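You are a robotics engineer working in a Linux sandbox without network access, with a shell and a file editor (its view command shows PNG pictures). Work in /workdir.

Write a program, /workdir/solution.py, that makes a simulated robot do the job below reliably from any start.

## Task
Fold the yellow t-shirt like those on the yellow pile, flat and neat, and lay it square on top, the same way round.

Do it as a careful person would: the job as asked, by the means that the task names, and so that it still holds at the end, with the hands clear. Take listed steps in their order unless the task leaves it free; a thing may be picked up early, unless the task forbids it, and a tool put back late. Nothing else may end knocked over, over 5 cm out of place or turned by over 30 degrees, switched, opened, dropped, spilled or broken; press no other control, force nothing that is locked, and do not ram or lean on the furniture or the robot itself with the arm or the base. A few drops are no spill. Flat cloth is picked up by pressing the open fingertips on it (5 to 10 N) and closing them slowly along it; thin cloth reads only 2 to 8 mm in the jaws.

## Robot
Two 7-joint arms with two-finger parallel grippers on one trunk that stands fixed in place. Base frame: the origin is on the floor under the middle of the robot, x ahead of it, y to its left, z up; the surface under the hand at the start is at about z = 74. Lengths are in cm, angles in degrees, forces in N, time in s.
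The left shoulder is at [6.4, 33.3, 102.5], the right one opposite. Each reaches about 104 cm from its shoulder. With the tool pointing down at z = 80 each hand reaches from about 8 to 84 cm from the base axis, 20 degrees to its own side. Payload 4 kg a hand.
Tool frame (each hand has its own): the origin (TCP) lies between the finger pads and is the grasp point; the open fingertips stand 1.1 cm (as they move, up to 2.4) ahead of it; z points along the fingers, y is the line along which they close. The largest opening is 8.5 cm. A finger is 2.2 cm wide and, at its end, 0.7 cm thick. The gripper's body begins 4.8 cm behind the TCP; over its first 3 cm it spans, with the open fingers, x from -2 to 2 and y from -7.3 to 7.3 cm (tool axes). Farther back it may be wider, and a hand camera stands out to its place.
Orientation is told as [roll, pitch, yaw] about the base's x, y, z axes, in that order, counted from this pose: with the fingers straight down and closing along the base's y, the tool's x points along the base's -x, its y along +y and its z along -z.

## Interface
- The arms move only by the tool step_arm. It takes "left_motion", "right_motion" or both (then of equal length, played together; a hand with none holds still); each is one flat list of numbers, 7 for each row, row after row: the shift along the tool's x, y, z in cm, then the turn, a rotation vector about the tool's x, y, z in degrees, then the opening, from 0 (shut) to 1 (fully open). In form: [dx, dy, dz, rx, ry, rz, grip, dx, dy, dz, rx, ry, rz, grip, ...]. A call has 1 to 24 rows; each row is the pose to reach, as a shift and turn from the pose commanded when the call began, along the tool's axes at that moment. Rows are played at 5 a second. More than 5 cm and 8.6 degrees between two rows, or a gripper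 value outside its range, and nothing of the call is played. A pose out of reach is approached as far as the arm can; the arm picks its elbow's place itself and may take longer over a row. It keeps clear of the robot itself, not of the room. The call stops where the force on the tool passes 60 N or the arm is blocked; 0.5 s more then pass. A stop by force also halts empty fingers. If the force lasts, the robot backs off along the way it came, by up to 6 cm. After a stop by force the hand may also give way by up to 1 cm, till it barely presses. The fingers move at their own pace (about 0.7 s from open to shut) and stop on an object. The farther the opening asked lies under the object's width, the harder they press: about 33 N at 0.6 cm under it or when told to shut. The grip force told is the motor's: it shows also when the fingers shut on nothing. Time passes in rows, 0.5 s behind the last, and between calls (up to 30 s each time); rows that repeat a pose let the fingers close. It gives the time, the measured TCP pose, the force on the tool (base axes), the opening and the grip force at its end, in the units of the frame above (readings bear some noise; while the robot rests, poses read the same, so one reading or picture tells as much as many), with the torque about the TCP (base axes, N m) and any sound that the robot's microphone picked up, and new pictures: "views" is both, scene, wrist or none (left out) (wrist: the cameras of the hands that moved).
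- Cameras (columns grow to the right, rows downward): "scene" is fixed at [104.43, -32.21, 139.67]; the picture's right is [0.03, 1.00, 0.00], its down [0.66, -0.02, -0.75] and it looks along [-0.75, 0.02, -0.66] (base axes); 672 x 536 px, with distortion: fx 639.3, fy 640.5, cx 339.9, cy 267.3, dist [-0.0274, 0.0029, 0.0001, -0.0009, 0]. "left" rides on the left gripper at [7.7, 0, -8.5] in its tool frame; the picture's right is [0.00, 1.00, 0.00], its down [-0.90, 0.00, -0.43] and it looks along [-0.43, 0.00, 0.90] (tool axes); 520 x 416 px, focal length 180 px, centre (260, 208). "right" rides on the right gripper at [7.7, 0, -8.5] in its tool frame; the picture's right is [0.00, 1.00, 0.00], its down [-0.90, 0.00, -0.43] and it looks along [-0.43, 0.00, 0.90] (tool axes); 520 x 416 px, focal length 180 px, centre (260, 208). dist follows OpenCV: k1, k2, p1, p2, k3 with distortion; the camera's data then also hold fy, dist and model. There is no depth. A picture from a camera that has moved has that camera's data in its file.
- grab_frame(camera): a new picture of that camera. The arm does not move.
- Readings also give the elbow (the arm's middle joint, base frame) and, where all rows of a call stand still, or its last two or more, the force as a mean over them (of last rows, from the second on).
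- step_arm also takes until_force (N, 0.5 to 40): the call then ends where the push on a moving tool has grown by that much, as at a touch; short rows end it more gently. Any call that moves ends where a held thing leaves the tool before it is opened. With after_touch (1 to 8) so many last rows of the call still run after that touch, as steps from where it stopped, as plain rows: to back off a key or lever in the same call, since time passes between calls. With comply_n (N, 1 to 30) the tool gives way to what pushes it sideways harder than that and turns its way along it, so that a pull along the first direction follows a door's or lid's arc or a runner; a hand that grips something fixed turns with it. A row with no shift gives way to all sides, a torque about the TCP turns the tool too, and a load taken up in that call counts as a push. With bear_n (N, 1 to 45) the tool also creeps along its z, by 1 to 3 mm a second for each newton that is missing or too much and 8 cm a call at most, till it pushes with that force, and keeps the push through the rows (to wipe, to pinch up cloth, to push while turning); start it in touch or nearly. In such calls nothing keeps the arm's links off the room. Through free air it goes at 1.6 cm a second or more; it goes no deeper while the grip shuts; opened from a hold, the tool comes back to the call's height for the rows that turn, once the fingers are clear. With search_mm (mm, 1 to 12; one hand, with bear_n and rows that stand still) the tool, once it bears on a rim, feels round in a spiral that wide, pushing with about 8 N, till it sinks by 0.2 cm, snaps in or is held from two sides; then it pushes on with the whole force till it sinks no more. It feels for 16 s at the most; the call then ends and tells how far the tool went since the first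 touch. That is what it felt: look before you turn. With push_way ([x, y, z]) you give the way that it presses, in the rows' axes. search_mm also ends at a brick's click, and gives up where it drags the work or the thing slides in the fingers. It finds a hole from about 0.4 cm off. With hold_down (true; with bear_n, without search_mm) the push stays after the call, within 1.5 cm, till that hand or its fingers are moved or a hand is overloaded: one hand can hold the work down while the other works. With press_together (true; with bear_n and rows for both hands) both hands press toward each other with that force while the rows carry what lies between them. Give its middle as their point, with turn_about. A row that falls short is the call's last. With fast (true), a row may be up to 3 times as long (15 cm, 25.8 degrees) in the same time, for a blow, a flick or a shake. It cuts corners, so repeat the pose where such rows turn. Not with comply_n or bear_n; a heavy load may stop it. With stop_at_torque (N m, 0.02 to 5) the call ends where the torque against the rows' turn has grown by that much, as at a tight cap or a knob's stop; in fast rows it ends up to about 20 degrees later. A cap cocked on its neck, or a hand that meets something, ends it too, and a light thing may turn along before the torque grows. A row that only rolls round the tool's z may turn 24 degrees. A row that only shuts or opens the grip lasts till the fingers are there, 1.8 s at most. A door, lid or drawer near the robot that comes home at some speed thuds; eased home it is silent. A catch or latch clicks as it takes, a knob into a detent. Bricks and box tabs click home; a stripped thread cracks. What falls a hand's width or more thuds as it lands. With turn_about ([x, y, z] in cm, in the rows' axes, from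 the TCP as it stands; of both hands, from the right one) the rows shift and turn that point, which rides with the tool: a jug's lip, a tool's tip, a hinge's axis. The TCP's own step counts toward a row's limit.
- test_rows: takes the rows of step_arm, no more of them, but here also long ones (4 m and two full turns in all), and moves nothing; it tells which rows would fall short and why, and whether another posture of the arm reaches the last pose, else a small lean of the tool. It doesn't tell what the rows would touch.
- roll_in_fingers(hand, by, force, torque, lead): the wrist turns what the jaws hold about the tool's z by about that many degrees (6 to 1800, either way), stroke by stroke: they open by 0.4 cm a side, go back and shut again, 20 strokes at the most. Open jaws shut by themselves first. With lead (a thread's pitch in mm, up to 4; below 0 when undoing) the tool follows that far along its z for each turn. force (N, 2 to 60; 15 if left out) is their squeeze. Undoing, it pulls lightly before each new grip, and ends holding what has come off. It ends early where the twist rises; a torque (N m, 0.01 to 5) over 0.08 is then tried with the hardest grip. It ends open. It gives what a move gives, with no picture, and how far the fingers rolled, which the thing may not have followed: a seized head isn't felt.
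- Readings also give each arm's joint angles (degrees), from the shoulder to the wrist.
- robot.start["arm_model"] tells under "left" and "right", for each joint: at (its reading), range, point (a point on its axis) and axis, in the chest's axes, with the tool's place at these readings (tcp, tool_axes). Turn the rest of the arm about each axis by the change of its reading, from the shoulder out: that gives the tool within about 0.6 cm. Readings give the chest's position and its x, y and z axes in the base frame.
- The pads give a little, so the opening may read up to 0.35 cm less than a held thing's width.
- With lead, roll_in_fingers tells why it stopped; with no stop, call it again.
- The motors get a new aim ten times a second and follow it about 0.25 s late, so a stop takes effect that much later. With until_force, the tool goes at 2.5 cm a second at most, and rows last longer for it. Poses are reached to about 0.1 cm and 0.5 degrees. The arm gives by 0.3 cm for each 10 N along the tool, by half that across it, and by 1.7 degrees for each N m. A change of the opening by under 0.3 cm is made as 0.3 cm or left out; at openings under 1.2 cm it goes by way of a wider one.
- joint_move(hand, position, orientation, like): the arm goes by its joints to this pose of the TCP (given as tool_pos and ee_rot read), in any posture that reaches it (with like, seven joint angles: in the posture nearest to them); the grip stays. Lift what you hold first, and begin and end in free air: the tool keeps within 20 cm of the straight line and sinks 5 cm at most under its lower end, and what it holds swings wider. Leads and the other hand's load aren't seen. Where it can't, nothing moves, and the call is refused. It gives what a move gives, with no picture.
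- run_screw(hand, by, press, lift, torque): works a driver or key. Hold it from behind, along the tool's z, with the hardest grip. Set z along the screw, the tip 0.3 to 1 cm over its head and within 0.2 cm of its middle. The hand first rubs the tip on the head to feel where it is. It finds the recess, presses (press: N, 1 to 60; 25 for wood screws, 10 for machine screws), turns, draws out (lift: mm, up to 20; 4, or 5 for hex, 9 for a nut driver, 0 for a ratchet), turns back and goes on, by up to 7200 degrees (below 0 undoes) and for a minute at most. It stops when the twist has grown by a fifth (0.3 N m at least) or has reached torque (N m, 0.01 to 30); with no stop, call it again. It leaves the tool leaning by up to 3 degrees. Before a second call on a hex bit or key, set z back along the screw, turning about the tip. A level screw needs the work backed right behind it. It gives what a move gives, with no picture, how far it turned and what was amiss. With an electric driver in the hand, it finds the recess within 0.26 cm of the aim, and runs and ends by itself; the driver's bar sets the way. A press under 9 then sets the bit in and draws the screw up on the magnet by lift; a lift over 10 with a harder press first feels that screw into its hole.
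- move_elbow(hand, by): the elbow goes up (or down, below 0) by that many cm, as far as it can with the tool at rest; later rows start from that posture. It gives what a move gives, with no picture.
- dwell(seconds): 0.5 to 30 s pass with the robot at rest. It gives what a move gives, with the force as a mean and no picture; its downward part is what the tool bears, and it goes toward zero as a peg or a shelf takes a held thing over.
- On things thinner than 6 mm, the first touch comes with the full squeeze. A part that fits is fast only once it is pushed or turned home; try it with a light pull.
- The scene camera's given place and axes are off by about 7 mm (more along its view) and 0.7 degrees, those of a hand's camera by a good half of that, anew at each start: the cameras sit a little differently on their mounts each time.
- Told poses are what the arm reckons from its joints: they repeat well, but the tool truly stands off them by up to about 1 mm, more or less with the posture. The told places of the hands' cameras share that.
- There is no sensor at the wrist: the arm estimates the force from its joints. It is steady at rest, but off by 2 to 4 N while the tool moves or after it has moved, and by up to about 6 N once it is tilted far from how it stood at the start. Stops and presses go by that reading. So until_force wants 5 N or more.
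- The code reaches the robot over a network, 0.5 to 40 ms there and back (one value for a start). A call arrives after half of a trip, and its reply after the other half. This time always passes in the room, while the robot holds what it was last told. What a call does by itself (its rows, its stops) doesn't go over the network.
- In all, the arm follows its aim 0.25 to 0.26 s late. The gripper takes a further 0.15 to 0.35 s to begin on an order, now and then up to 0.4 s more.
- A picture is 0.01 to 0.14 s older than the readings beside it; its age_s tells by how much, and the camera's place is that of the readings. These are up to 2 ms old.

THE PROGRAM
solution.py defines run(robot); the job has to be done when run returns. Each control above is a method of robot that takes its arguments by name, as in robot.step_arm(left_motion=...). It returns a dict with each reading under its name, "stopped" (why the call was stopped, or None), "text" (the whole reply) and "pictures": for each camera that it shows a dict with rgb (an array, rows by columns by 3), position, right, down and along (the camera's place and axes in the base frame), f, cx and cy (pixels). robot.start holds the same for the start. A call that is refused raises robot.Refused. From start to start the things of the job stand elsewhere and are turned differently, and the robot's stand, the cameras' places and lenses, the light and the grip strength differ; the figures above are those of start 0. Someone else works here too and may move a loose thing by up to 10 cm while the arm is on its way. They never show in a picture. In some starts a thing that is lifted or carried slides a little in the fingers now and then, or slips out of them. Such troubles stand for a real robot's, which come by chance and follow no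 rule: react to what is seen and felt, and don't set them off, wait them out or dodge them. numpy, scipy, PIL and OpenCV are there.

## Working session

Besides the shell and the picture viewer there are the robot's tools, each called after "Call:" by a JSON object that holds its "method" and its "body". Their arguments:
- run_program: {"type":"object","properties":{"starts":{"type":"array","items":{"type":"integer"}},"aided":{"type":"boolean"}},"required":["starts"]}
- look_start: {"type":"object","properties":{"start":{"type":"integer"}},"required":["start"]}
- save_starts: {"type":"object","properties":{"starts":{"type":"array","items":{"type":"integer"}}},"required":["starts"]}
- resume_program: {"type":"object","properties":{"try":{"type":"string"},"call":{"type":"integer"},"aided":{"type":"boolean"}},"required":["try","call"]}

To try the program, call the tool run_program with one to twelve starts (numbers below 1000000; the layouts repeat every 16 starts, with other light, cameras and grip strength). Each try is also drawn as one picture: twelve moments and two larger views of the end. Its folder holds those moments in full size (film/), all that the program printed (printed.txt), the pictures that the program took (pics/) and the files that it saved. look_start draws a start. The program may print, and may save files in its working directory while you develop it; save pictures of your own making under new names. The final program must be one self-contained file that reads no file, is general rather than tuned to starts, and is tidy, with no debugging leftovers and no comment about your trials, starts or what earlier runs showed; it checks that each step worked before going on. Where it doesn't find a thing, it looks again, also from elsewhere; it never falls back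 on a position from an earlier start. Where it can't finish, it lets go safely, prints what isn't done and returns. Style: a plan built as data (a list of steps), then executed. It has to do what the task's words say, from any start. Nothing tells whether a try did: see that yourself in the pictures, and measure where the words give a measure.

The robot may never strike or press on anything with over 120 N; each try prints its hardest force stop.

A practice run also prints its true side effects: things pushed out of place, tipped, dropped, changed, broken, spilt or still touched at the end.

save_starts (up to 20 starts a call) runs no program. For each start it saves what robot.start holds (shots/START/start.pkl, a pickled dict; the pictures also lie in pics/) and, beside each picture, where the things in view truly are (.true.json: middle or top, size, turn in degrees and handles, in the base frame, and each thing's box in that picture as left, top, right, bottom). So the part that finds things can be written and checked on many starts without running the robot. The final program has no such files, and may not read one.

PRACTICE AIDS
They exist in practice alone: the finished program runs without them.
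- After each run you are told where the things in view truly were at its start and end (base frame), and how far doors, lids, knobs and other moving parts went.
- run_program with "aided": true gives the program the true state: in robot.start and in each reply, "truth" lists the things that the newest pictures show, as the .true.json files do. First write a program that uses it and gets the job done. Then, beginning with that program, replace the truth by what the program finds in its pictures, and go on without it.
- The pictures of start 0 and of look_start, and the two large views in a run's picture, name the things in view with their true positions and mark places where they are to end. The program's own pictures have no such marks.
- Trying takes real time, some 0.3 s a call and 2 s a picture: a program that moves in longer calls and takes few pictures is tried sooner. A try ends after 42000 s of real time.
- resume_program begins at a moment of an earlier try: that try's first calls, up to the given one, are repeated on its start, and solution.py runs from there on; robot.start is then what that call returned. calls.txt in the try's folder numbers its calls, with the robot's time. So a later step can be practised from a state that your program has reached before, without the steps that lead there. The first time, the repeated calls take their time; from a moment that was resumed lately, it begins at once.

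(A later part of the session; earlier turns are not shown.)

```bash
cd /workdir; cat dev/c_see.py; cat dev/key.py; cat dev/build.sh
```

```text
# ---------------------------------------------------------------- pictures

def project(shot, points):
    """Pixels of points in a picture; far outside it for those that cannot be in it."""
    d = np.asarray(points, float) - np.array(shot["position"])
    depth = d @ shot["along"]
    depth = np.where(depth > 1, depth, np.nan)
    x, y = d @ shot["right"] / depth, d @ shot["down"] / depth
    if "dist" in shot:
        k1, k2, p1, p2, k3 = shot["dist"]
        r = x * x + y * y
        k = np.where(r < 1, 1 + k1 * r + k2 * r ** 2 + k3 * r ** 3, np.nan)
        x, y = x * k + 2 * p1 * x * y + p2 * (r + 2 * x * x), y * k + p1 * (r + 2 * y * y) + 2 * p2 * x * y
    pixels = np.stack([shot["f"] * x + shot["cx"], shot.get("fy", shot["f"]) * y + shot["cy"]], -1)
    return np.nan_to_num(pixels, nan=-99.0).clip(-9999, 9999).astype(np.float32)


def sample(shot, points, image):
    pixels = project(shot, points)
    return cv2.remap(image, pixels[..., 0], pixels[..., 1], cv2.INTER_LINEAR)


def sample_mask(shot, points, mask):
    return sample(shot, points, mask.astype(np.uint8) * 255) > 127


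def channels(shot):
    return cv2.GaussianBlur(shot["rgb"].astype(np.float32), (0, 0), 0.7).transpose(2, 0, 1)


def is_table(shot):
    r, g, b = channels(shot)
    tint = (g - r) / (g + 1)
    green = (g > 1.01 * b) & (b > 0.88 * r)
    sure = green & (tint > 0.08) & (g > 60)
    if not sure.any():
        return sure
    return green & (tint > 0.45 * np.median(tint[sure])) & (g > 0.55 * np.median(g[sure]))


def is_dyed(shot):
    """Pixels of the shirts' strong yellow; in dim light the print's brown passes too."""
    r, g, b = channels(shot)
    return opened((r > 0.97 * g) & (r - b > 0.45 * r) & (r > 30), 1)


def is_print(shot):
    r, g, b = channels(shot)
    dyed, redness, depth = is_dyed(shot), (r - g) / (np.abs(r - b) + 1), (r - b) / (r + 1)
    if not dyed.any():
        return dyed
    return opened(grown(dyed, 20) & (depth > 0.64 * np.median(depth[dyed])) & (redness > np.percentile(redness[dyed], 30) + 0.13), 1)


def is_cloth(shot):
    """Dyed pixels with their blurred rim and the pale spot inside the print."""
    r, g, b = channels(shot)
    brown = is_print(shot)
    dyed = is_dyed(shot) | brown
    return dyed | grown(dyed, 1) & (r - b > 0.3 * r) | grown(brown, 12) & (r > g) & (r - b > 0.1 * r) & (r > 110)


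def disc(radius):
    return cv2.getStructuringElement(cv2.MORPH_ELLIPSE, (2 * radius + 1, 2 * radius + 1))


def opened(mask, radius):
    return cv2.morphologyEx(mask.astype(np.uint8), cv2.MORPH_OPEN, disc(radius)) > 0


def grown(mask, radius):
    return cv2.dilate(mask.astype(np.uint8), disc(radius)) > 0


def outline(mask):
    """Cells (row, column) round the largest patch of a mask."""
    return max(cv2.findContours(mask.astype(np.uint8), cv2.RETR_EXTERNAL, cv2.CHAIN_APPROX_NONE)[0],
               key=cv2.contourArea)[:, 0, ::-1]


def filled(cells, shape):
    return cv2.fillPoly(np.zeros(shape, np.uint8), [np.ascontiguousarray(cells[:, ::-1], np.int32)], 1) > 0


def largest(mask):
    """The largest patch, with its holes filled."""
    return filled(outline(mask), mask.shape) if mask.any() else mask


def hull(mask):
    return filled(cv2.convexHull(np.argwhere(mask).astype(np.int32))[:, 0], mask.shape)


class Grid:
    """Square cells on the table's plane, from the corner `low` to the corner `high`."""

    def __init__(self, low, high, cell):
        self.low, self.cell = np.array(low, float), cell
        self.xy = np.stack(np.meshgrid(*(np.arange(a, b, cell) for a, b in zip(low, high)), indexing="ij"), -1)

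    def read(self, values, xy):
        cells = np.moveaxis((xy - self.low) / self.cell, -1, 0)
        return map_coordinates(values, cells.reshape(2, -1), float, 1, "nearest").reshape(cells.shape[1:])

    def depth(self, mask):
        """Distance to the mask's edge: positive inside it, negative outside."""
        inside, outside = (cv2.distanceTransform(m.astype(np.uint8), cv2.DIST_L2, 5) for m in (mask, ~mask))
        return (inside - outside + 0.5 - mask) * self.cell


ROOM = Grid((0, -150), (160, 110), 0.5)


def table_seen(shots):
    return opened(np.any([sample_mask(s, above(ROOM.xy, 0), is_table(s)) for s in shots], 0), 2)


def front_edge(top):
    """The table's near edge: the direction into the table, and its distance from the base."""
    rim = ROOM.xy[tuple(outline(top).T)]
    best = (0,)
    for into in way(np.arange(-80, 80, 0.5)):
        far = rim @ into
        near = np.percentile(far, 3) + 0.5
        best = max(best, ((np.abs(far - near) < 0.8).sum(), into, near), key=lambda b: b[0])
    return best[1:]


# ---------------------------------------------------------------- garments seen from above

BODY, LENGTH, NECK = 16.0, 44.2, 5.3            # the shirt: half its width, its length, half its collar
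PRINT, EARS = 26.3, 31.1                        # from the hem to the print's middle and to its top
CREASE = 0.045                                  # shading that marks a wrinkle
PATTERN = Grid((-40, -18), (40, 62), 0.5)
HALF_SHIRT = np.array([(BODY, 0), (BODY, 27), (20.5, 26), (24.5, 33.5), (13, 40), (NECK, LENGTH), (2.5, LENGTH - 1.2)])
SILHOUETTE = PATTERN.depth(filled((np.r_[HALF_SHIRT, HALF_SHIRT[::-1] * (-1, 1)] - PATTERN.low) / PATTERN.cell, PATTERN.xy.shape[:2]))


def both_sides(*strokes):
    """Points along strokes (start, end, count) and along their mirror images, as x and y."""
    half = np.concatenate([np.linspace(*stroke) for stroke in strokes])
    return np.concatenate([half, half * (-1, 1)]).T


def flat_shape():
    """The outline of the spread shirt, without its sleeves."""
    return both_sides(((1, 0), (13, 0), 3), ((BODY, 3), (BODY, 13), 3), ((BODY, 17), (BODY, 23), 4),
                      ((13, 40), (NECK, LENGTH - 0.4), 4), ((3, LENGTH - 1.2), (1, LENGTH - 1.4), 2))


def folded_shape(width, length):
    """The outline of the shirt with its sides folded in, from the collar down to this length."""
    return both_sides(((1, 0), (width / 2 - 2, 0), 4), ((width / 2, 2), (width / 2, length - 4), 8),
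                      ((7.5, length - 1.7), (NECK - 0.5, length - 0.2), 3), ((3, length - 0.9), (1, length - 1.1), 2))


class View:
    """The cloth round a place as a picture shows it, mapped onto the level at which it lies."""

    def __init__(self, shot, centre, height, radius, allowed):
        self.grid = Grid(centre - radius, centre + radius, 0.25)
        level = above(self.grid.xy, height)
        allowed, self.brown = allowed(level), sample_mask(shot, level, is_print(shot))
        yellow = largest(opened(sample_mask(shot, level, is_dyed(shot)) & ~self.brown & allowed, 1))
        if self.area(yellow) < 15:
            raise Setback("no cloth is in view")
        self.mask = largest(opened(sample_mask(shot, level, is_cloth(shot)) & allowed & grown(hull(yellow), 3), 1))
        self.print = largest(opened(self.brown & self.mask, 2))
        self.print = hull(self.print) if self.print.any() else self.print
        self.light = np.log(sample(shot, level, channels(shot)[1]) + 5)
        self.depth = cv2.GaussianBlur(self.grid.depth(self.mask), (0, 0), 1.2)
        self.points, self.rim = self.grid.xy[self.mask], self.grid.xy[tuple(outline(self.mask).T)]
        self.centre = self.points.mean(0)
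        self.face_up = self.area(self.print) > 15
        self.emblem = self.grid.xy[self.print].mean(0) if self.face_up else self.centre
        self.image = sample(shot, level, shot['rgb'])  #dev

    def area(self, mask):
        return mask.sum() * self.grid.cell ** 2

    def fit(self, shape, frame, size=(), most=np.inf):
        """The frame and size with which a shape lies on the cloth's edge, and how far the cloth passes its points."""
        def misfit(values):
            return np.minimum(self.grid.read(self.depth, Frame(values[:2], way(values[2])).at(*shape(*values[3:]))), most)

        found = least_squares(misfit, [*frame.origin, angle(frame.up), *size], loss="soft_l1", f_scale=0.5, max_nfev=40)
        return Frame(found.x[:2], way(found.x[2])), found.x[3:], found.fun

    def fit_spread(self, expected):
        """Frame and misfits of a shirt that lies more or less open, turned any way; its collar is expected that way."""
        window, best = Grid((-34, -34), (35, 35), 1).xy, (-np.inf,)
        for up in way(np.arange(0, 360, 7.5)):
            x, y = Frame(-up * LENGTH / 2, up).own(window)
            weights = (np.clip(PATTERN.read(SILHOUETTE, np.stack([x, y], -1)), -4, 2) / 2,
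                       3 * np.clip(7 - np.hypot(x, y - PRINT), 0, 4) / 4, 12 * np.clip(4 - np.hypot(x, y - PRINT + 3), 0, 3) / 3)
            score = sum(cv2.filter2D(mask[::4, ::4].astype(np.float32), -1, weight, borderType=cv2.BORDER_CONSTANT)
                        for mask, weight in zip((self.mask, self.print, self.print & ~self.brown), weights)) + 15 * up @ expected
            middle = self.grid.xy[::4, ::4].reshape(-1, 2)[score.argmax()]
            best = max(best, (score.max(), Frame(middle - up * LENGTH / 2, up)), key=lambda b: b[0])
        frame, _, misfit = self.fit(flat_shape, best[1], most=3)
        return frame, misfit

    def fit_folded(self):
        """Frame, size and a measure of misfit of a folded shirt that shows its print."""
        if not self.face_up:
            raise Setback("no folded shirt shows its print")
        fits = []
        for up in way(np.arange(0, 360, 45)):
            frame, size, misfit = self.fit(folded_shape, Frame(self.emblem - 5 * up, up), (0.6 * 2 * BODY, LENGTH / 2))
            fits.append((frame, size, np.abs(misfit).mean() + apart(frame.at(0, 5), self.emblem) / 5))
        return min(fits, key=lambda fit: fit[2])

    def wrinkles(self, frame, width, low, high):
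        """The share of a patch of plain cloth that is shaded by wrinkles."""
        x, y = frame.own(self.grid.xy)
        plain = ((self.depth > 1.2) & ~grown(self.print, 5)).astype(np.float32)
        fine, broad = (cv2.GaussianBlur(self.light * plain, (0, 0), s) / (cv2.GaussianBlur(plain, (0, 0), s) + 1e-6)
                       for s in (2, 8))
        patch = (plain > 0) & (np.abs(x) < width / 2) & (y > low) & (y < high)
        return (np.abs(fine - broad) > CREASE)[patch].mean() if patch.any() else 1.0

    def grip(self, scores):
        """The point of the rim that scores best, and the direction from there into the cloth."""
        point = self.rim[np.argmax(scores)]
        return point, unit(self.points[apart(self.points, point) < 4].mean(0) - point)

    def sharpness(self):
        """For each point of the rim, how little cloth lies round it."""
        share = cv2.filter2D(self.mask.astype(np.float32), -1, disc(12) / disc(12).sum())
        return 1 - self.grid.read(share, self.rim)

    def extent(self, xy, direction):
        """How far the cloth reaches from a point along a direction."""
        across, along = Frame(xy, direction).own(self.rim)
        near = np.abs(across) < max(0.5, np.abs(across).min() + 0.2)
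        return along[near].max()

    def draw(self, name, frame, shape=None, marks=()):  #dev
        im = self.image[..., ::-1].copy(); px = lambda p: tuple(int(v) for v in ((p - self.grid.low) * 4)[::-1])  #dev
        for p in self.rim[::3]: im[px(p)[::-1]] = (255, 0, 0)  #dev
        if shape is not None:  #dev
            for p in frame.at(*shape): cv2.circle(im, px(p), 1, (0, 0, 255), -1)  #dev
        for p in marks: cv2.circle(im, px(p), 3, (255, 0, 255), 1)  #dev
        X, Y = np.meshgrid(np.arange(-32, 32, 0.2), np.arange(54, -10, -0.2))  #dev
        c = ((frame.at(X, Y) - self.grid.low) * 4).astype(np.float32)  #dev
        cv2.imwrite(name + '.png', cv2.remap(im, c[..., 1], c[..., 0], cv2.INTER_LINEAR))  #dev
KEY={(49.0, -57.0): 0, (44.0, -53.0): 1, (42.0, -56.0): 2, (43.0, -57.0): 3, (49.0, -59.0): 4, (32.0, -48.0): 5, (42.0, -46.0): 6, (44.0, -62.0): 7, (45.0, -11.0): 8, (38.0, -57.0): 9, (48.0, -25.0): 10, (48.0, -58.0): 11, (40.0, -52.0): 12, (39.0, -49.0): 13, (44.0, -50.0): 14, (46.0, -43.0): 15}  #dev
V = {}  #dev
def variants(robot):  #dev
    p = np.array(robot.start['right_tool_pos'][:2]); k = KEY[min(KEY, key=lambda q: np.linalg.norm(p - q))]  #dev
    i = [0, 1, 2, 3, 5, 6, 8, 9, 10, 13, 14, 15, 4, 7, 11, 12].index(k)  #dev
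    V.update([dict(half=21.9, outer=0.3, inner=2.8, step=0.45), dict(half=22.2, outer=0, inner=3.2, step=0), dict(half=22.3, outer=-0.9, inner=2.5, step=0.3),
              dict(half=22.1, outer=0.4, inner=3.3, step=0.7), dict(half=22.2, outer=0, inner=4.2, step=0)][i % 5])  #dev
    V.update(hsweep=[0.3, 1.5][i % 2], rest=[1.6, 2.0][i // 6 % 2], lsweep=[0.3, 1.5][i // 2 % 2], rsweep=[3.0, 1.0][i // 3 % 2])  #dev
    log('start', k, V)  #dev
cd /workdir && cat dev/a_head.py dev/b_arm.py dev/c_see.py dev/key.py dev/d_job.py > solution.py
```

```bash
cd /workdir; sed -n 1,360p dev/d_job.py
```

```text
# ---------------------------------------------------------------- the table and what stands on it

CORNERS = np.array([(-1, -1), (1, -1), (1, 1), (-1, 1)])
HELD = 0.08                                     # the least opening that means cloth in the jaws
ROUNDING = np.array([0.45, 0.6])                # rounded edges make a pile look this much smaller on each side
PARKED = 2.0                                    # how near to its goal the pile is pushed


class Bench(Arms):
    """Looks at the table, and keeps track of its free room and of the pile."""

    def __init__(self, robot):
        super().__init__(robot)
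        self.shots = [robot.start["pictures"][hand] for hand in HANDS]
        self.into = self.edge = self.inside = self.room = None
        self.pile = self.home = self.half = self.top = None
        self.overlap = np.zeros(2)              # how far a shirt laid on the pile shifts the middle of its outline
        self.misses = 0

    def aside(self):
        """A shift of the viewpoint that changes with every fruitless look."""
        return way(137 * self.misses) * min(6 * self.misses, 14)

    def rest_pose(self, hand):
        heading = angle(self.into) + (20 if hand == "left" else -15)
        return above(SHOULDER[hand][:2] + 46 * way(heading), 32), tool(heading, 12), FULL_OPEN

    def withdraw(self, goals):
        """Takes empty hands up and away to these poses."""
        rise = {hand: (self.tip(hand) + 7 * UP,) for hand in goals if self.tip(hand)[2] < TABLE_Z + 15}
        self.travel(goals, *[rise] * bool(rise))
        self.right_wrists(goals)

    def look(self, place, height, hand="right"):
        """A hand's picture from over a place; the other hand, if it is empty, keeps out of it."""
        goals, idle = {hand: view_pose(hand, place, height)}, other(hand)
        if self.opening[idle] > 0 and apart(self.tip(idle), self.rest_pose(idle)[0]) > 3:
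            goals[idle] = self.rest_pose(idle)
        self.withdraw(goals)
        return self.picture(hand)

    def map_table(self):
        green = table_seen(self.shots)
        cloth = np.any([sample_mask(shot, above(ROOM.xy, 0), is_cloth(shot)) for shot in self.shots], 0)
        self.inside = np.minimum(ROOM.depth(hull(largest(green))), ROOM.xy @ self.into - self.edge)
        self.room = ROOM.depth(~opened((self.inside > 1.5) & ~green & ~grown(cloth, 4), 3))
        cv2.imwrite('map.png', np.dstack([np.clip(self.room * 20, 0, 255), np.clip(self.inside * 20, 0, 255), cloth * 255]).astype(np.uint8))  #dev

    def survey(self):
        seen = table_seen(self.shots[:2])
        if seen.sum() * ROOM.cell ** 2 < 300:
            self.go({hand: view_pose(hand, SHOULDER[hand][:2] + (50, 0) + self.aside(), 55) for hand in HANDS})
            self.shots[:2] = [self.picture(hand) for hand in HANDS]
            raise Setback("the table is not in view")
        self.into, near = front_edge(largest(seen))
        self.edge = near + 1.2                  # the table's green front face makes its edge look nearer
        goals = {}
        for hand, x, y, height in (("left", -18, 25, 46), ("right", -20, 29, 54)):
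            foot = SHOULDER[hand][:2] + self.into * (self.edge - SHOULDER[hand][:2] @ self.into)
            goals[hand] = view_pose(hand, Frame(foot, self.into).at(x, y) + self.aside(), height)
        self.go({hand: self.unwinding(hand, goals[hand]) for hand in HANDS}, goals, fast=True)
        self.shots += [self.picture(hand) for hand in HANDS]
        self.map_table()

    def pile_gap(self, xy, pile=None):
        """Distance from the pile, whose shirts do not lie quite flush."""
        x, y = (pile or self.pile).own(xy)
        return np.maximum(np.abs(x) - self.half[0] - 0.5, np.abs(y - 0.6) - self.half[1] - 0.6)

    def free(self, xy):
        return np.minimum(ROOM.read(self.room, xy), self.pile_gap(xy))

    def shirt_view(self, shot, place, radius=42, height=0.4):
        """The cloth on the table, without the pile."""
        eye = np.array(shot["position"])

        def allowed(level):
            sights = [eye + (level - eye) * (TABLE_Z + z - eye[2]) / (level[..., 2:] - eye[2])
                      for z in np.linspace(0, self.top, 4)]
            return (ROOM.read(self.inside, level[..., :2]) > -2) & (self.pile_gap(np.array(sights)[..., :2]) > 0.5).all(0)

        return View(shot, place, height, radius, allowed)

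    def pile_view(self, shot, place, height):
        return View(shot, place, height, 22, lambda level: apart(level[..., :2], place) < 21)

    def find_pile(self):
        """Knows the pile by its print and outline, and feels how high it is."""
        fits, level = [], 5
        for shot in self.shots[-2:]:
            brown = sample_mask(shot, above(ROOM.xy, level), is_print(shot)) & (self.inside > 0)
            count, patches = cv2.connectedComponents(opened(brown, 2).astype(np.uint8))
            for patch in range(1, count):
                with suppress(Setback):
                    fits.append(self.pile_view(shot, ROOM.xy[patches == patch].mean(0), level).fit_folded())
        frame, size, misfit = min(fits, key=lambda fit: fit[2], default=(None, None, np.inf))
        log('   pile candidates', [(r1(f[0].origin), r1(f[1]), round(f[2], 2)) for f in fits])  #dev
        if misfit > 2.5:
            self.misses += 1
            raise Setback("no pile is in view")
        middle = frame.at(0, size[1] / 2)
        self.travel({"right": (above(middle, 17), tool(bearing("right", middle)), 3), "left": self.rest_pose("left")})
        self.go({"right": (above(middle, 11),)})
        touched = self.go({"right": (above(middle, 1),), "step": 0.5}, until_force=6)
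        self.top = self.tip("right")[2] - TABLE_Z
        self.go({"right": (self.tip("right") + 5 * UP,)})
        if not touched or self.top > 10:
            raise Setback("the pile's top was not felt")
        self.half = None
        self.measure_pile(Frame(middle, frame.up))
        self.home = self.pile

    def measure_pile(self, expected):
        """Finds the pile's middle and axes near the expected ones; the first time, also its size."""
        for attempt in range(3):
            place = expected.origin + 5 * attempt * way(120 * attempt)
            shot = self.look(place, self.top + 34 + 5 * attempt)
            with suppress(Setback):
                view = self.pile_view(shot, place, self.top - 1)
                if self.half is None:
                    frame, size, misfit = view.fit_folded()
                else:
                    size = 2 * (self.half - ROUNDING)
                    frame, _, misfit = view.fit(lambda: folded_shape(*size), Frame(expected.at(0, -self.half[1]), expected.up), most=4)
                    misfit = np.median(np.abs(misfit))
                view.draw(f'v{self.calls:03d}_pile', frame, folded_shape(*size))  #dev
                if misfit < 1.5:
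                    self.half = size / 2 + ROUNDING
                    self.pile = Frame(frame.at(*((0, size[1] / 2 + 0.45) - self.overlap)), frame.up)
                    log(f'[{self.calls}] t={self.state["clock"]} pile', r1(self.pile.origin), round(angle(frame.up), 1), 'expected', r1(expected.origin), 'size', r1(size), 'misfit', round(misfit, 2), 'top', round(self.top, 2), 'truth', [(t['centre'], wrap(t['yaw'] + 90)) for k, t in self.truths.items() if k != 'shirt'])  #dev
                    return shot
        raise Setback("the pile is not where it was expected")

    def pushing_side(self, centre, stroke):
        """The normal of the face that a stroke pushes on, and the point beside it where the fingers go down."""
        axis = int(abs(stroke @ self.pile.up) > abs(stroke @ self.pile.right))
        ahead = (self.pile.right, self.pile.up)[axis]
        ahead = ahead * np.sign(stroke @ ahead)
        return ahead, centre - ahead * (self.half[axis] + 3.3)

    def first_stroke(self, goal, room):
        """A push along one of the pile's axes, aslant only as far as friction allows, in the roomier order."""
        x, y = self.pile.own(goal)

        def cost(centre, end):
            if apart(centre, end) < PARKED:
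                return 0
            start = self.pushing_side(centre, end - centre)[1]
            corners = Frame(end, self.pile.up).at(*(CORNERS * self.half).T)
            return (5 + over(11 - ROOM.read(room, start)) ** 2 / 8 + over(27 - apart(start, SHOULDER["right"][:2])) ** 2 / 8
                    + (over(2 - ROOM.read(room, corners)) ** 2 + over(-4 - ROOM.read(self.inside, corners)) ** 2).sum())

        stops = [self.pile.at(np.clip(x, -abs(y) / 5, abs(y) / 5), y), self.pile.at(x, np.clip(y, -abs(x) / 5, abs(x) / 5))]
        least = min(3, max(apart(stop, self.pile.origin) for stop in stops))
        stops = [stop for stop in stops if apart(stop, self.pile.origin) >= least]
        return min(stops, key=lambda stop: cost(self.pile.origin, stop) + cost(stop, goal)) - self.pile.origin

    @staticmethod
    def pushing_pose(place, ahead, backward):
        """Both fingertips stand at the lowest shirt; close to the shoulder the hand rolls aside, and one pushes."""
        choices = tool(angle(ahead), 10, np.array(sorted(range(-40, 41, 5), key=abs)))
        axes = choices[np.argmin(over(strain("right", above(place, 1.3), choices[..., 2]) + 0.3))]
        if backward or abs(axes[2, 1]) < 0.2:
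            return above(place, 1.3), tool(angle(-ahead)) if backward else axes, 4.5
        return above(place + 1.6 * np.sign(axes[2, 1]) * axes[:2, 1], 0.5 + sag(axes)), axes, 2.5

    def push_pile(self, stroke):
        """Slides the pile with the fingertips on its lowest shirt."""
        ahead, start = self.pushing_side(self.pile.origin, stroke)
        backward = abs(wrap(angle(ahead) - bearing("right", start))) > 125
        for extra in (0, 2.5):
            tip, axes, opening = self.pushing_pose(start - extra * ahead, ahead, backward)
            log('   push', r1(self.pile.own(self.pile.origin + stroke)), 'from', r1(start), 'roll', round(np.degrees(np.arcsin(axes[2, 1]))), 'lean', round(np.degrees(np.arcsin(axes[2, 0]))))  #dev
            self.withdraw({"right": (above(tip[:2], self.top + 13), axes, opening)})
            self.go({"right": (above(tip[:2], self.top + 3), axes)})
            self.go({"right": (tip, axes), "step": 0.5}, until_force=8)
            raised = self.tip("right")[2] - tip[2]
            if raised < 0.7:
                break
        else:
            raise Setback("there is no room for the fingers beside the pile")
        poses = [self.pushing_pose(start + 2.5 * ahead + share * stroke, ahead, backward) for share in (0, 0.3, 0.6, 1)]
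        blocked = self.go(*[{"right": (tip + raised * UP, *rest), "step": 0.5} for tip, *rest in poses], until_force=20)
        self.show(f'pushed, blocked {blocked}'); self.picture('scene')  #dev
        reached = self.tip("right")
        with suppress(Setback):                 # losing touch with the pile may end this move early
            self.go({"right": (reached + np.r_[-2 * ahead, 1],), "rows": 2})
        self.measure_pile(Frame(self.pile.origin + stroke + (reached - poses[-1][0])[:2], self.pile.up))
        if blocked:
            raise Setback("the pile does not slide")

    def move_pile(self, goal, shirt=None, near=PARKED):
        """Slides the pile to a place, keeping clear of the shirt in a view."""
        room = self.room if shirt is None else np.minimum(self.room, 4 - shirt.grid.read(shirt.depth, ROOM.xy))
        for _ in range(6):
            if apart(self.pile.origin, goal) < near:
                return
            self.push_pile(self.first_stroke(goal, room))
        raise Setback("the pile does not go where it is pushed")

    def return_pile(self):
        self.move_pile(self.home.origin, near=3)
        if abs(wrap(angle(self.pile.up) - angle(self.home.up))) > 25:
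            print("The pile stands turned against how it stood.")


# ---------------------------------------------------------------- handling cloth

@dataclass
class Grip:
    """A place to pinch, and the direction from the cloth's edge inward."""
    place: np.ndarray
    inward: np.ndarray
    headings: tuple = ()                        # where the hand may face; if given, only the outer finger gathers
    opening: float = 3.2
    step: float = 0.0                           # the outer finger stands this much lower than the inner one
    least: float = 0.17                         # the opening that means a good hold


def facing(direction):
    """The headings of a hand whose jaws close across this direction."""
    return angle(direction), angle(-direction)


def ramp(drop, drag):
    """The way (distance from its end, height) along which cloth that hangs down by `drop` is laid and dragged."""
    return [(drop + drag, drop + 3), (drop - 3, drop - 4)]


class Hands(Bench):
    """Pinches, lays and lets go of cloth."""

    def holding(self):
        return [hand for hand in HANDS if self.opening[hand] == 0 and self.width(hand) >= HELD]

    def check_hold(self, hands):
        if not set(hands) <= set(self.holding()):
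            raise Setback("the cloth has slipped from the fingers")

    def press_and_shut(self, low, shifts, clear, press):
        self.go({hand: (low[hand] + clear * UP,) for hand in low})
        before = {hand: self.push(hand) for hand in low}
        self.go({"step": 0.5, **{hand: (low[hand] - 0.9 * UP,) for hand in low}}, until_force=6)

        def deeper(hand, least):
            return self.tip(hand) - UP * np.clip((press - self.push(hand) + before[hand]) / 18, least, 0.5)

        touch = {h: (round(float(self.tip(h)[2] - low[h][2]), 2), self.push(h)) for h in low}  #dev
        self.go({hand: (deeper(hand, 0.15) - 0.2 * abs(self.axes(hand)[2, 0]) * UP,) for hand in low})
        mid = {h: self.push(h) for h in low}  #dev
        deep = {hand: deeper(hand, 0) for hand in low}
        self.go({hand: (deep[hand],) for hand in low},
                {"rows": 3, **{hand: (deep[hand] + shifts[hand], None, 1.5) for hand in low}},
                {hand: (None, None, 0) for hand in low}, {hand: (deep[hand] + shifts[hand] + 2.5 * UP,) for hand in low})
        for h in low: log(f'   pinch {h} at {r1(low[h])} head {wrap(heading_of(self.axes(h))):.0f} lean {np.degrees(np.arcsin(self.axes(h)[2,0])):.0f} shift {np.linalg.norm(shifts[h]):.1f} touch {touch[h]} F {before[h]} {mid[h]} width {self.width(h)} t={self.state["clock"]}')  #dev

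    def pinch(self, grips, rest=0.35, clear=1.0):
        """Pinches cloth that lies `rest` high and lifts it a little."""
        axes = self.stances({hand: above(grip.place, rest) for hand, grip in grips.items()},
                            {hand: grip.headings or [bearing(hand, grip.place)] for hand, grip in grips.items()}, PINCHING)
        shifts = {}
        for hand, grip in grips.items():
            along = axes[hand][:2, 1] @ grip.inward * bool(grip.headings)
            shifts[hand] = axes[hand][:, 1] * along * grip.opening / 2
            axes[hand] = axes[hand] @ Rotation.from_euler("x", -along * grip.step / (grip.opening + 0.7)).as_matrix()
        for attempt in range(3):
            low = {hand: above(grip.place + 0.7 * attempt * grip.inward, rest - grip.step / 2) + heel(axes[hand])
                   for hand, grip in grips.items()}
            if attempt == 0:
                self.travel({hand: (low[hand] + (clear + 1 + sag(axes[hand])) * UP - 6 * axes[hand][:, 2], axes[hand], grip.opening)
                             for hand, grip in grips.items()})
            else:
                self.go({hand: (low[hand] + clear * UP,) for hand in low},
                        {hand: (None, None, grip.opening) for hand, grip in grips.items()})
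            self.press_and_shut(low, shifts, clear, 8 + attempt)
            grips = {hand: grip for hand, grip in grips.items() if self.width(hand) < (grip.least if attempt < 2 else HELD)}
            if not grips:
                return
        raise Setback("the fingers found no hold")

    def tauten(self, more):
        """Draws the hands apart, by `more` at most, until the cloth between them pulls; gives the span to keep."""
        left, right = (self.tip(hand)[:2] for hand in HANDS)
        self.go({hand: (above(self.tip(hand)[:2], 11),) for hand in HANDS})
        out = unit(right - left) * np.clip(49 - apart(left, right), 1, more) / 2
        taut = self.go({"step": 0.35, "left": (above(left - out, 11),), "right": (above(right + out, 11),)}, until_force=6)
        log(f'   tauten {apart(left, right):.1f} -> {apart(self.tip("left"), self.tip("right")):.1f} taut {taut} F {self.state["left_force"]} {self.state["right_force"]} w {self.width("left")} {self.width("right")}')  #dev
        self.check_hold(HANDS)
        return apart(self.tip("left"), self.tip("right")) - 0.7 * taut

    def lay(self, ends, trail, path, rest, manner, support=0.0, pace=3.5):
        """Hangs what both hands hold at the start of a path (see ramp) and lays it down along that,
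        so that it trails from the hands, which come to `ends`, in the direction `trail`."""
        left, right = (self.tip(hand) for hand in HANDS)
        line = ends["right"] - ends["left"]
        turn = wrap(angle(line) - angle(right - left))
        low = self.stances({hand: above(ends[hand], support + rest) for hand in HANDS},
                           {hand: [heading_of(self.axes(hand)) + turn] for hand in HANDS}, manner)
        descent, high = [], low
        for back, height in [(0, rest), (3, rest + 2)] + path[::-1]:
            tips = {hand: above(ends[hand] + trail * back, support + height + sag(low[hand]) * (height < 8)) for hand in HANDS}
            if height > 8:
                high = self.stances(tips, {hand: [heading_of(low[hand])] for hand in HANDS}, ALOFT, high)
            descent.insert(0, {"step": pace if back else pace / 2, **{hand: (tips[hand], high[hand]) for hand in HANDS}})
        start, goal, ascent = (left + right) / 2, (tips["left"] + tips["right"]) / 2, []
        for rise, share, step in ((0.45, 0.2, 4.5), (0.95, 0.55, 4.5), (1, 1, pace + 1)):
            centre = start + (goal - start) * (share, share, rise)
            span = np.interp(rise, (0, 1), (apart(left[:2], right[:2]), np.linalg.norm(line)))
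            half = np.r_[way(angle(line) - turn * (1 - share)) * span / 2, 0]
            ascent.append({"step": step, **{hand: (centre + sign * half, between(self.axes(hand), high[hand], share))
                                            for hand, sign in zip(HANDS, (-1, 1))}})
        if support:  #dev
            self.go(*ascent, {"rows": round(11 / pace)}); self.picture('scene'); self.picture('left'); self.picture('right'); self.show('hanging')  #dev
            self.go(descent[1]); self.picture('scene'); self.picture('left'); self.picture('right'); self.show('zig')  #dev
            self.go(*descent[2:]); self.show(f'laid, turn {turn:.0f}')  #dev
            return self.check_hold(HANDS)  #dev
        self.go(*ascent, {"rows": round(11 / pace)}, *descent[1:])
        self.show(f'laid, turn {turn:.0f}')  #dev
        self.check_hold(HANDS)

    def let_go(self, strokes, opening=3.2):
        """Opens, the finger on the cloth's side staying where it is, smooths the pinched edge by a stroke, and rises."""
        jaws = {hand: self.axes(hand)[:, 1] * (1, 1, 0) for hand in strokes}
        wide = {hand: self.tip(hand) + jaws[hand] * (jaws[hand][:2] @ unit(strokes[hand])) * opening / 2 for hand in strokes}
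        ends = {hand: wide[hand] + np.r_[strokes[hand], 0.1] for hand in strokes}
        self.go({hand: (None, None, 1.4) for hand in strokes}, {"rows": 2, **{hand: (wide[hand], None, opening) for hand in strokes}},
                {"step": 1.5, **{hand: (ends[hand],) for hand in strokes}},
                {hand: (ends[hand] + 4 * UP - 3 * self.axes(hand)[:, 2],) for hand in strokes})


# ---------------------------------------------------------------- the job

HALF = 22.0                                     # from the hem to the cross fold
WIDTH = 17.8                                    # of the folded shirt
LINE = 1.3 - WIDTH / 2                          # the halved shirt is carried along this line
ZIGZAG = [(-2, 35), (WIDTH - 1.2, WIDTH - 1.5), (8.5, 10.5)]

# Where the hands work on the shirt, in its axes: the left hand, the right hand, their height.
FLAT_STATIONS = [((-8.5, 36), (-2, -3), 0), ((-12, 34), (-13, 6), 0), ((-14, 3), (14, 3), 0), ((-14, 52), (14, 52), 44),
                 ((-13, 39), (13, 39), 0), ((-13, -9), (13, -9), 42), ((-14.5, HALF), (14.5, HALF), 0)]
DIAGONAL_STATIONS = [((23, 0), (-23, 0), 0), ((23, 34), (-23, 34), 30)]
CORNER_STATION = {"left": ((23, 0), (12, 27), 0), "right": ((-12, 27), (-23, 0), 0)}
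HALVED_STATIONS = [((-14.5, HALF), (14.5, HALF), 0), ((-14.5, 48), (14.5, 48), 25),
                   ((LINE, HALF + 2), (LINE, 41), 0), ((LINE, HALF + 2), (LINE, 41), 20)]
PILE_STATIONS = [((LINE, -9.5), (LINE, 7), 7.5), ((WIDTH / 2, -9.5), (WIDTH / 2, 7), 23)]

# Points of the shirt's right half, and the free room that the cloth or a hand needs there.
FLAT_ROOM = [(0, 0, 3), (BODY, 0, 3), (BODY, 15, 3), (22.5, 33, 1.5), (12, 42, 3), (0, LENGTH, 3), (4, 15, 3), (7, 29, 3),
             (14, 2, 7.5), (13, 39, 7.5), (10, 50, 0), (10, -6, 0)]
DIAGONAL_ROOM = [(23, 0, 8), (0, 0, 3), (0, 14, 3), (20, 14, 2), (10, 27, 6)]
HALVED_ROOM = [(0, HALF, 3), (14.5, HALF, 7.5), (22.5, 33, 1), (8, 33, 3), (BODY, LENGTH, 3), (7, LENGTH, 7.5), (12, 49, 0)]


def cramping(frames, needs, room, most=np.inf):
    """A cost for shirts in these frames lacking the free room that they need."""
    return sum(over(min(need, most) - room(frames.at(sign * x, y))) ** 2 / 4 for x, y, need in needs for sign in (-1, 1))
```

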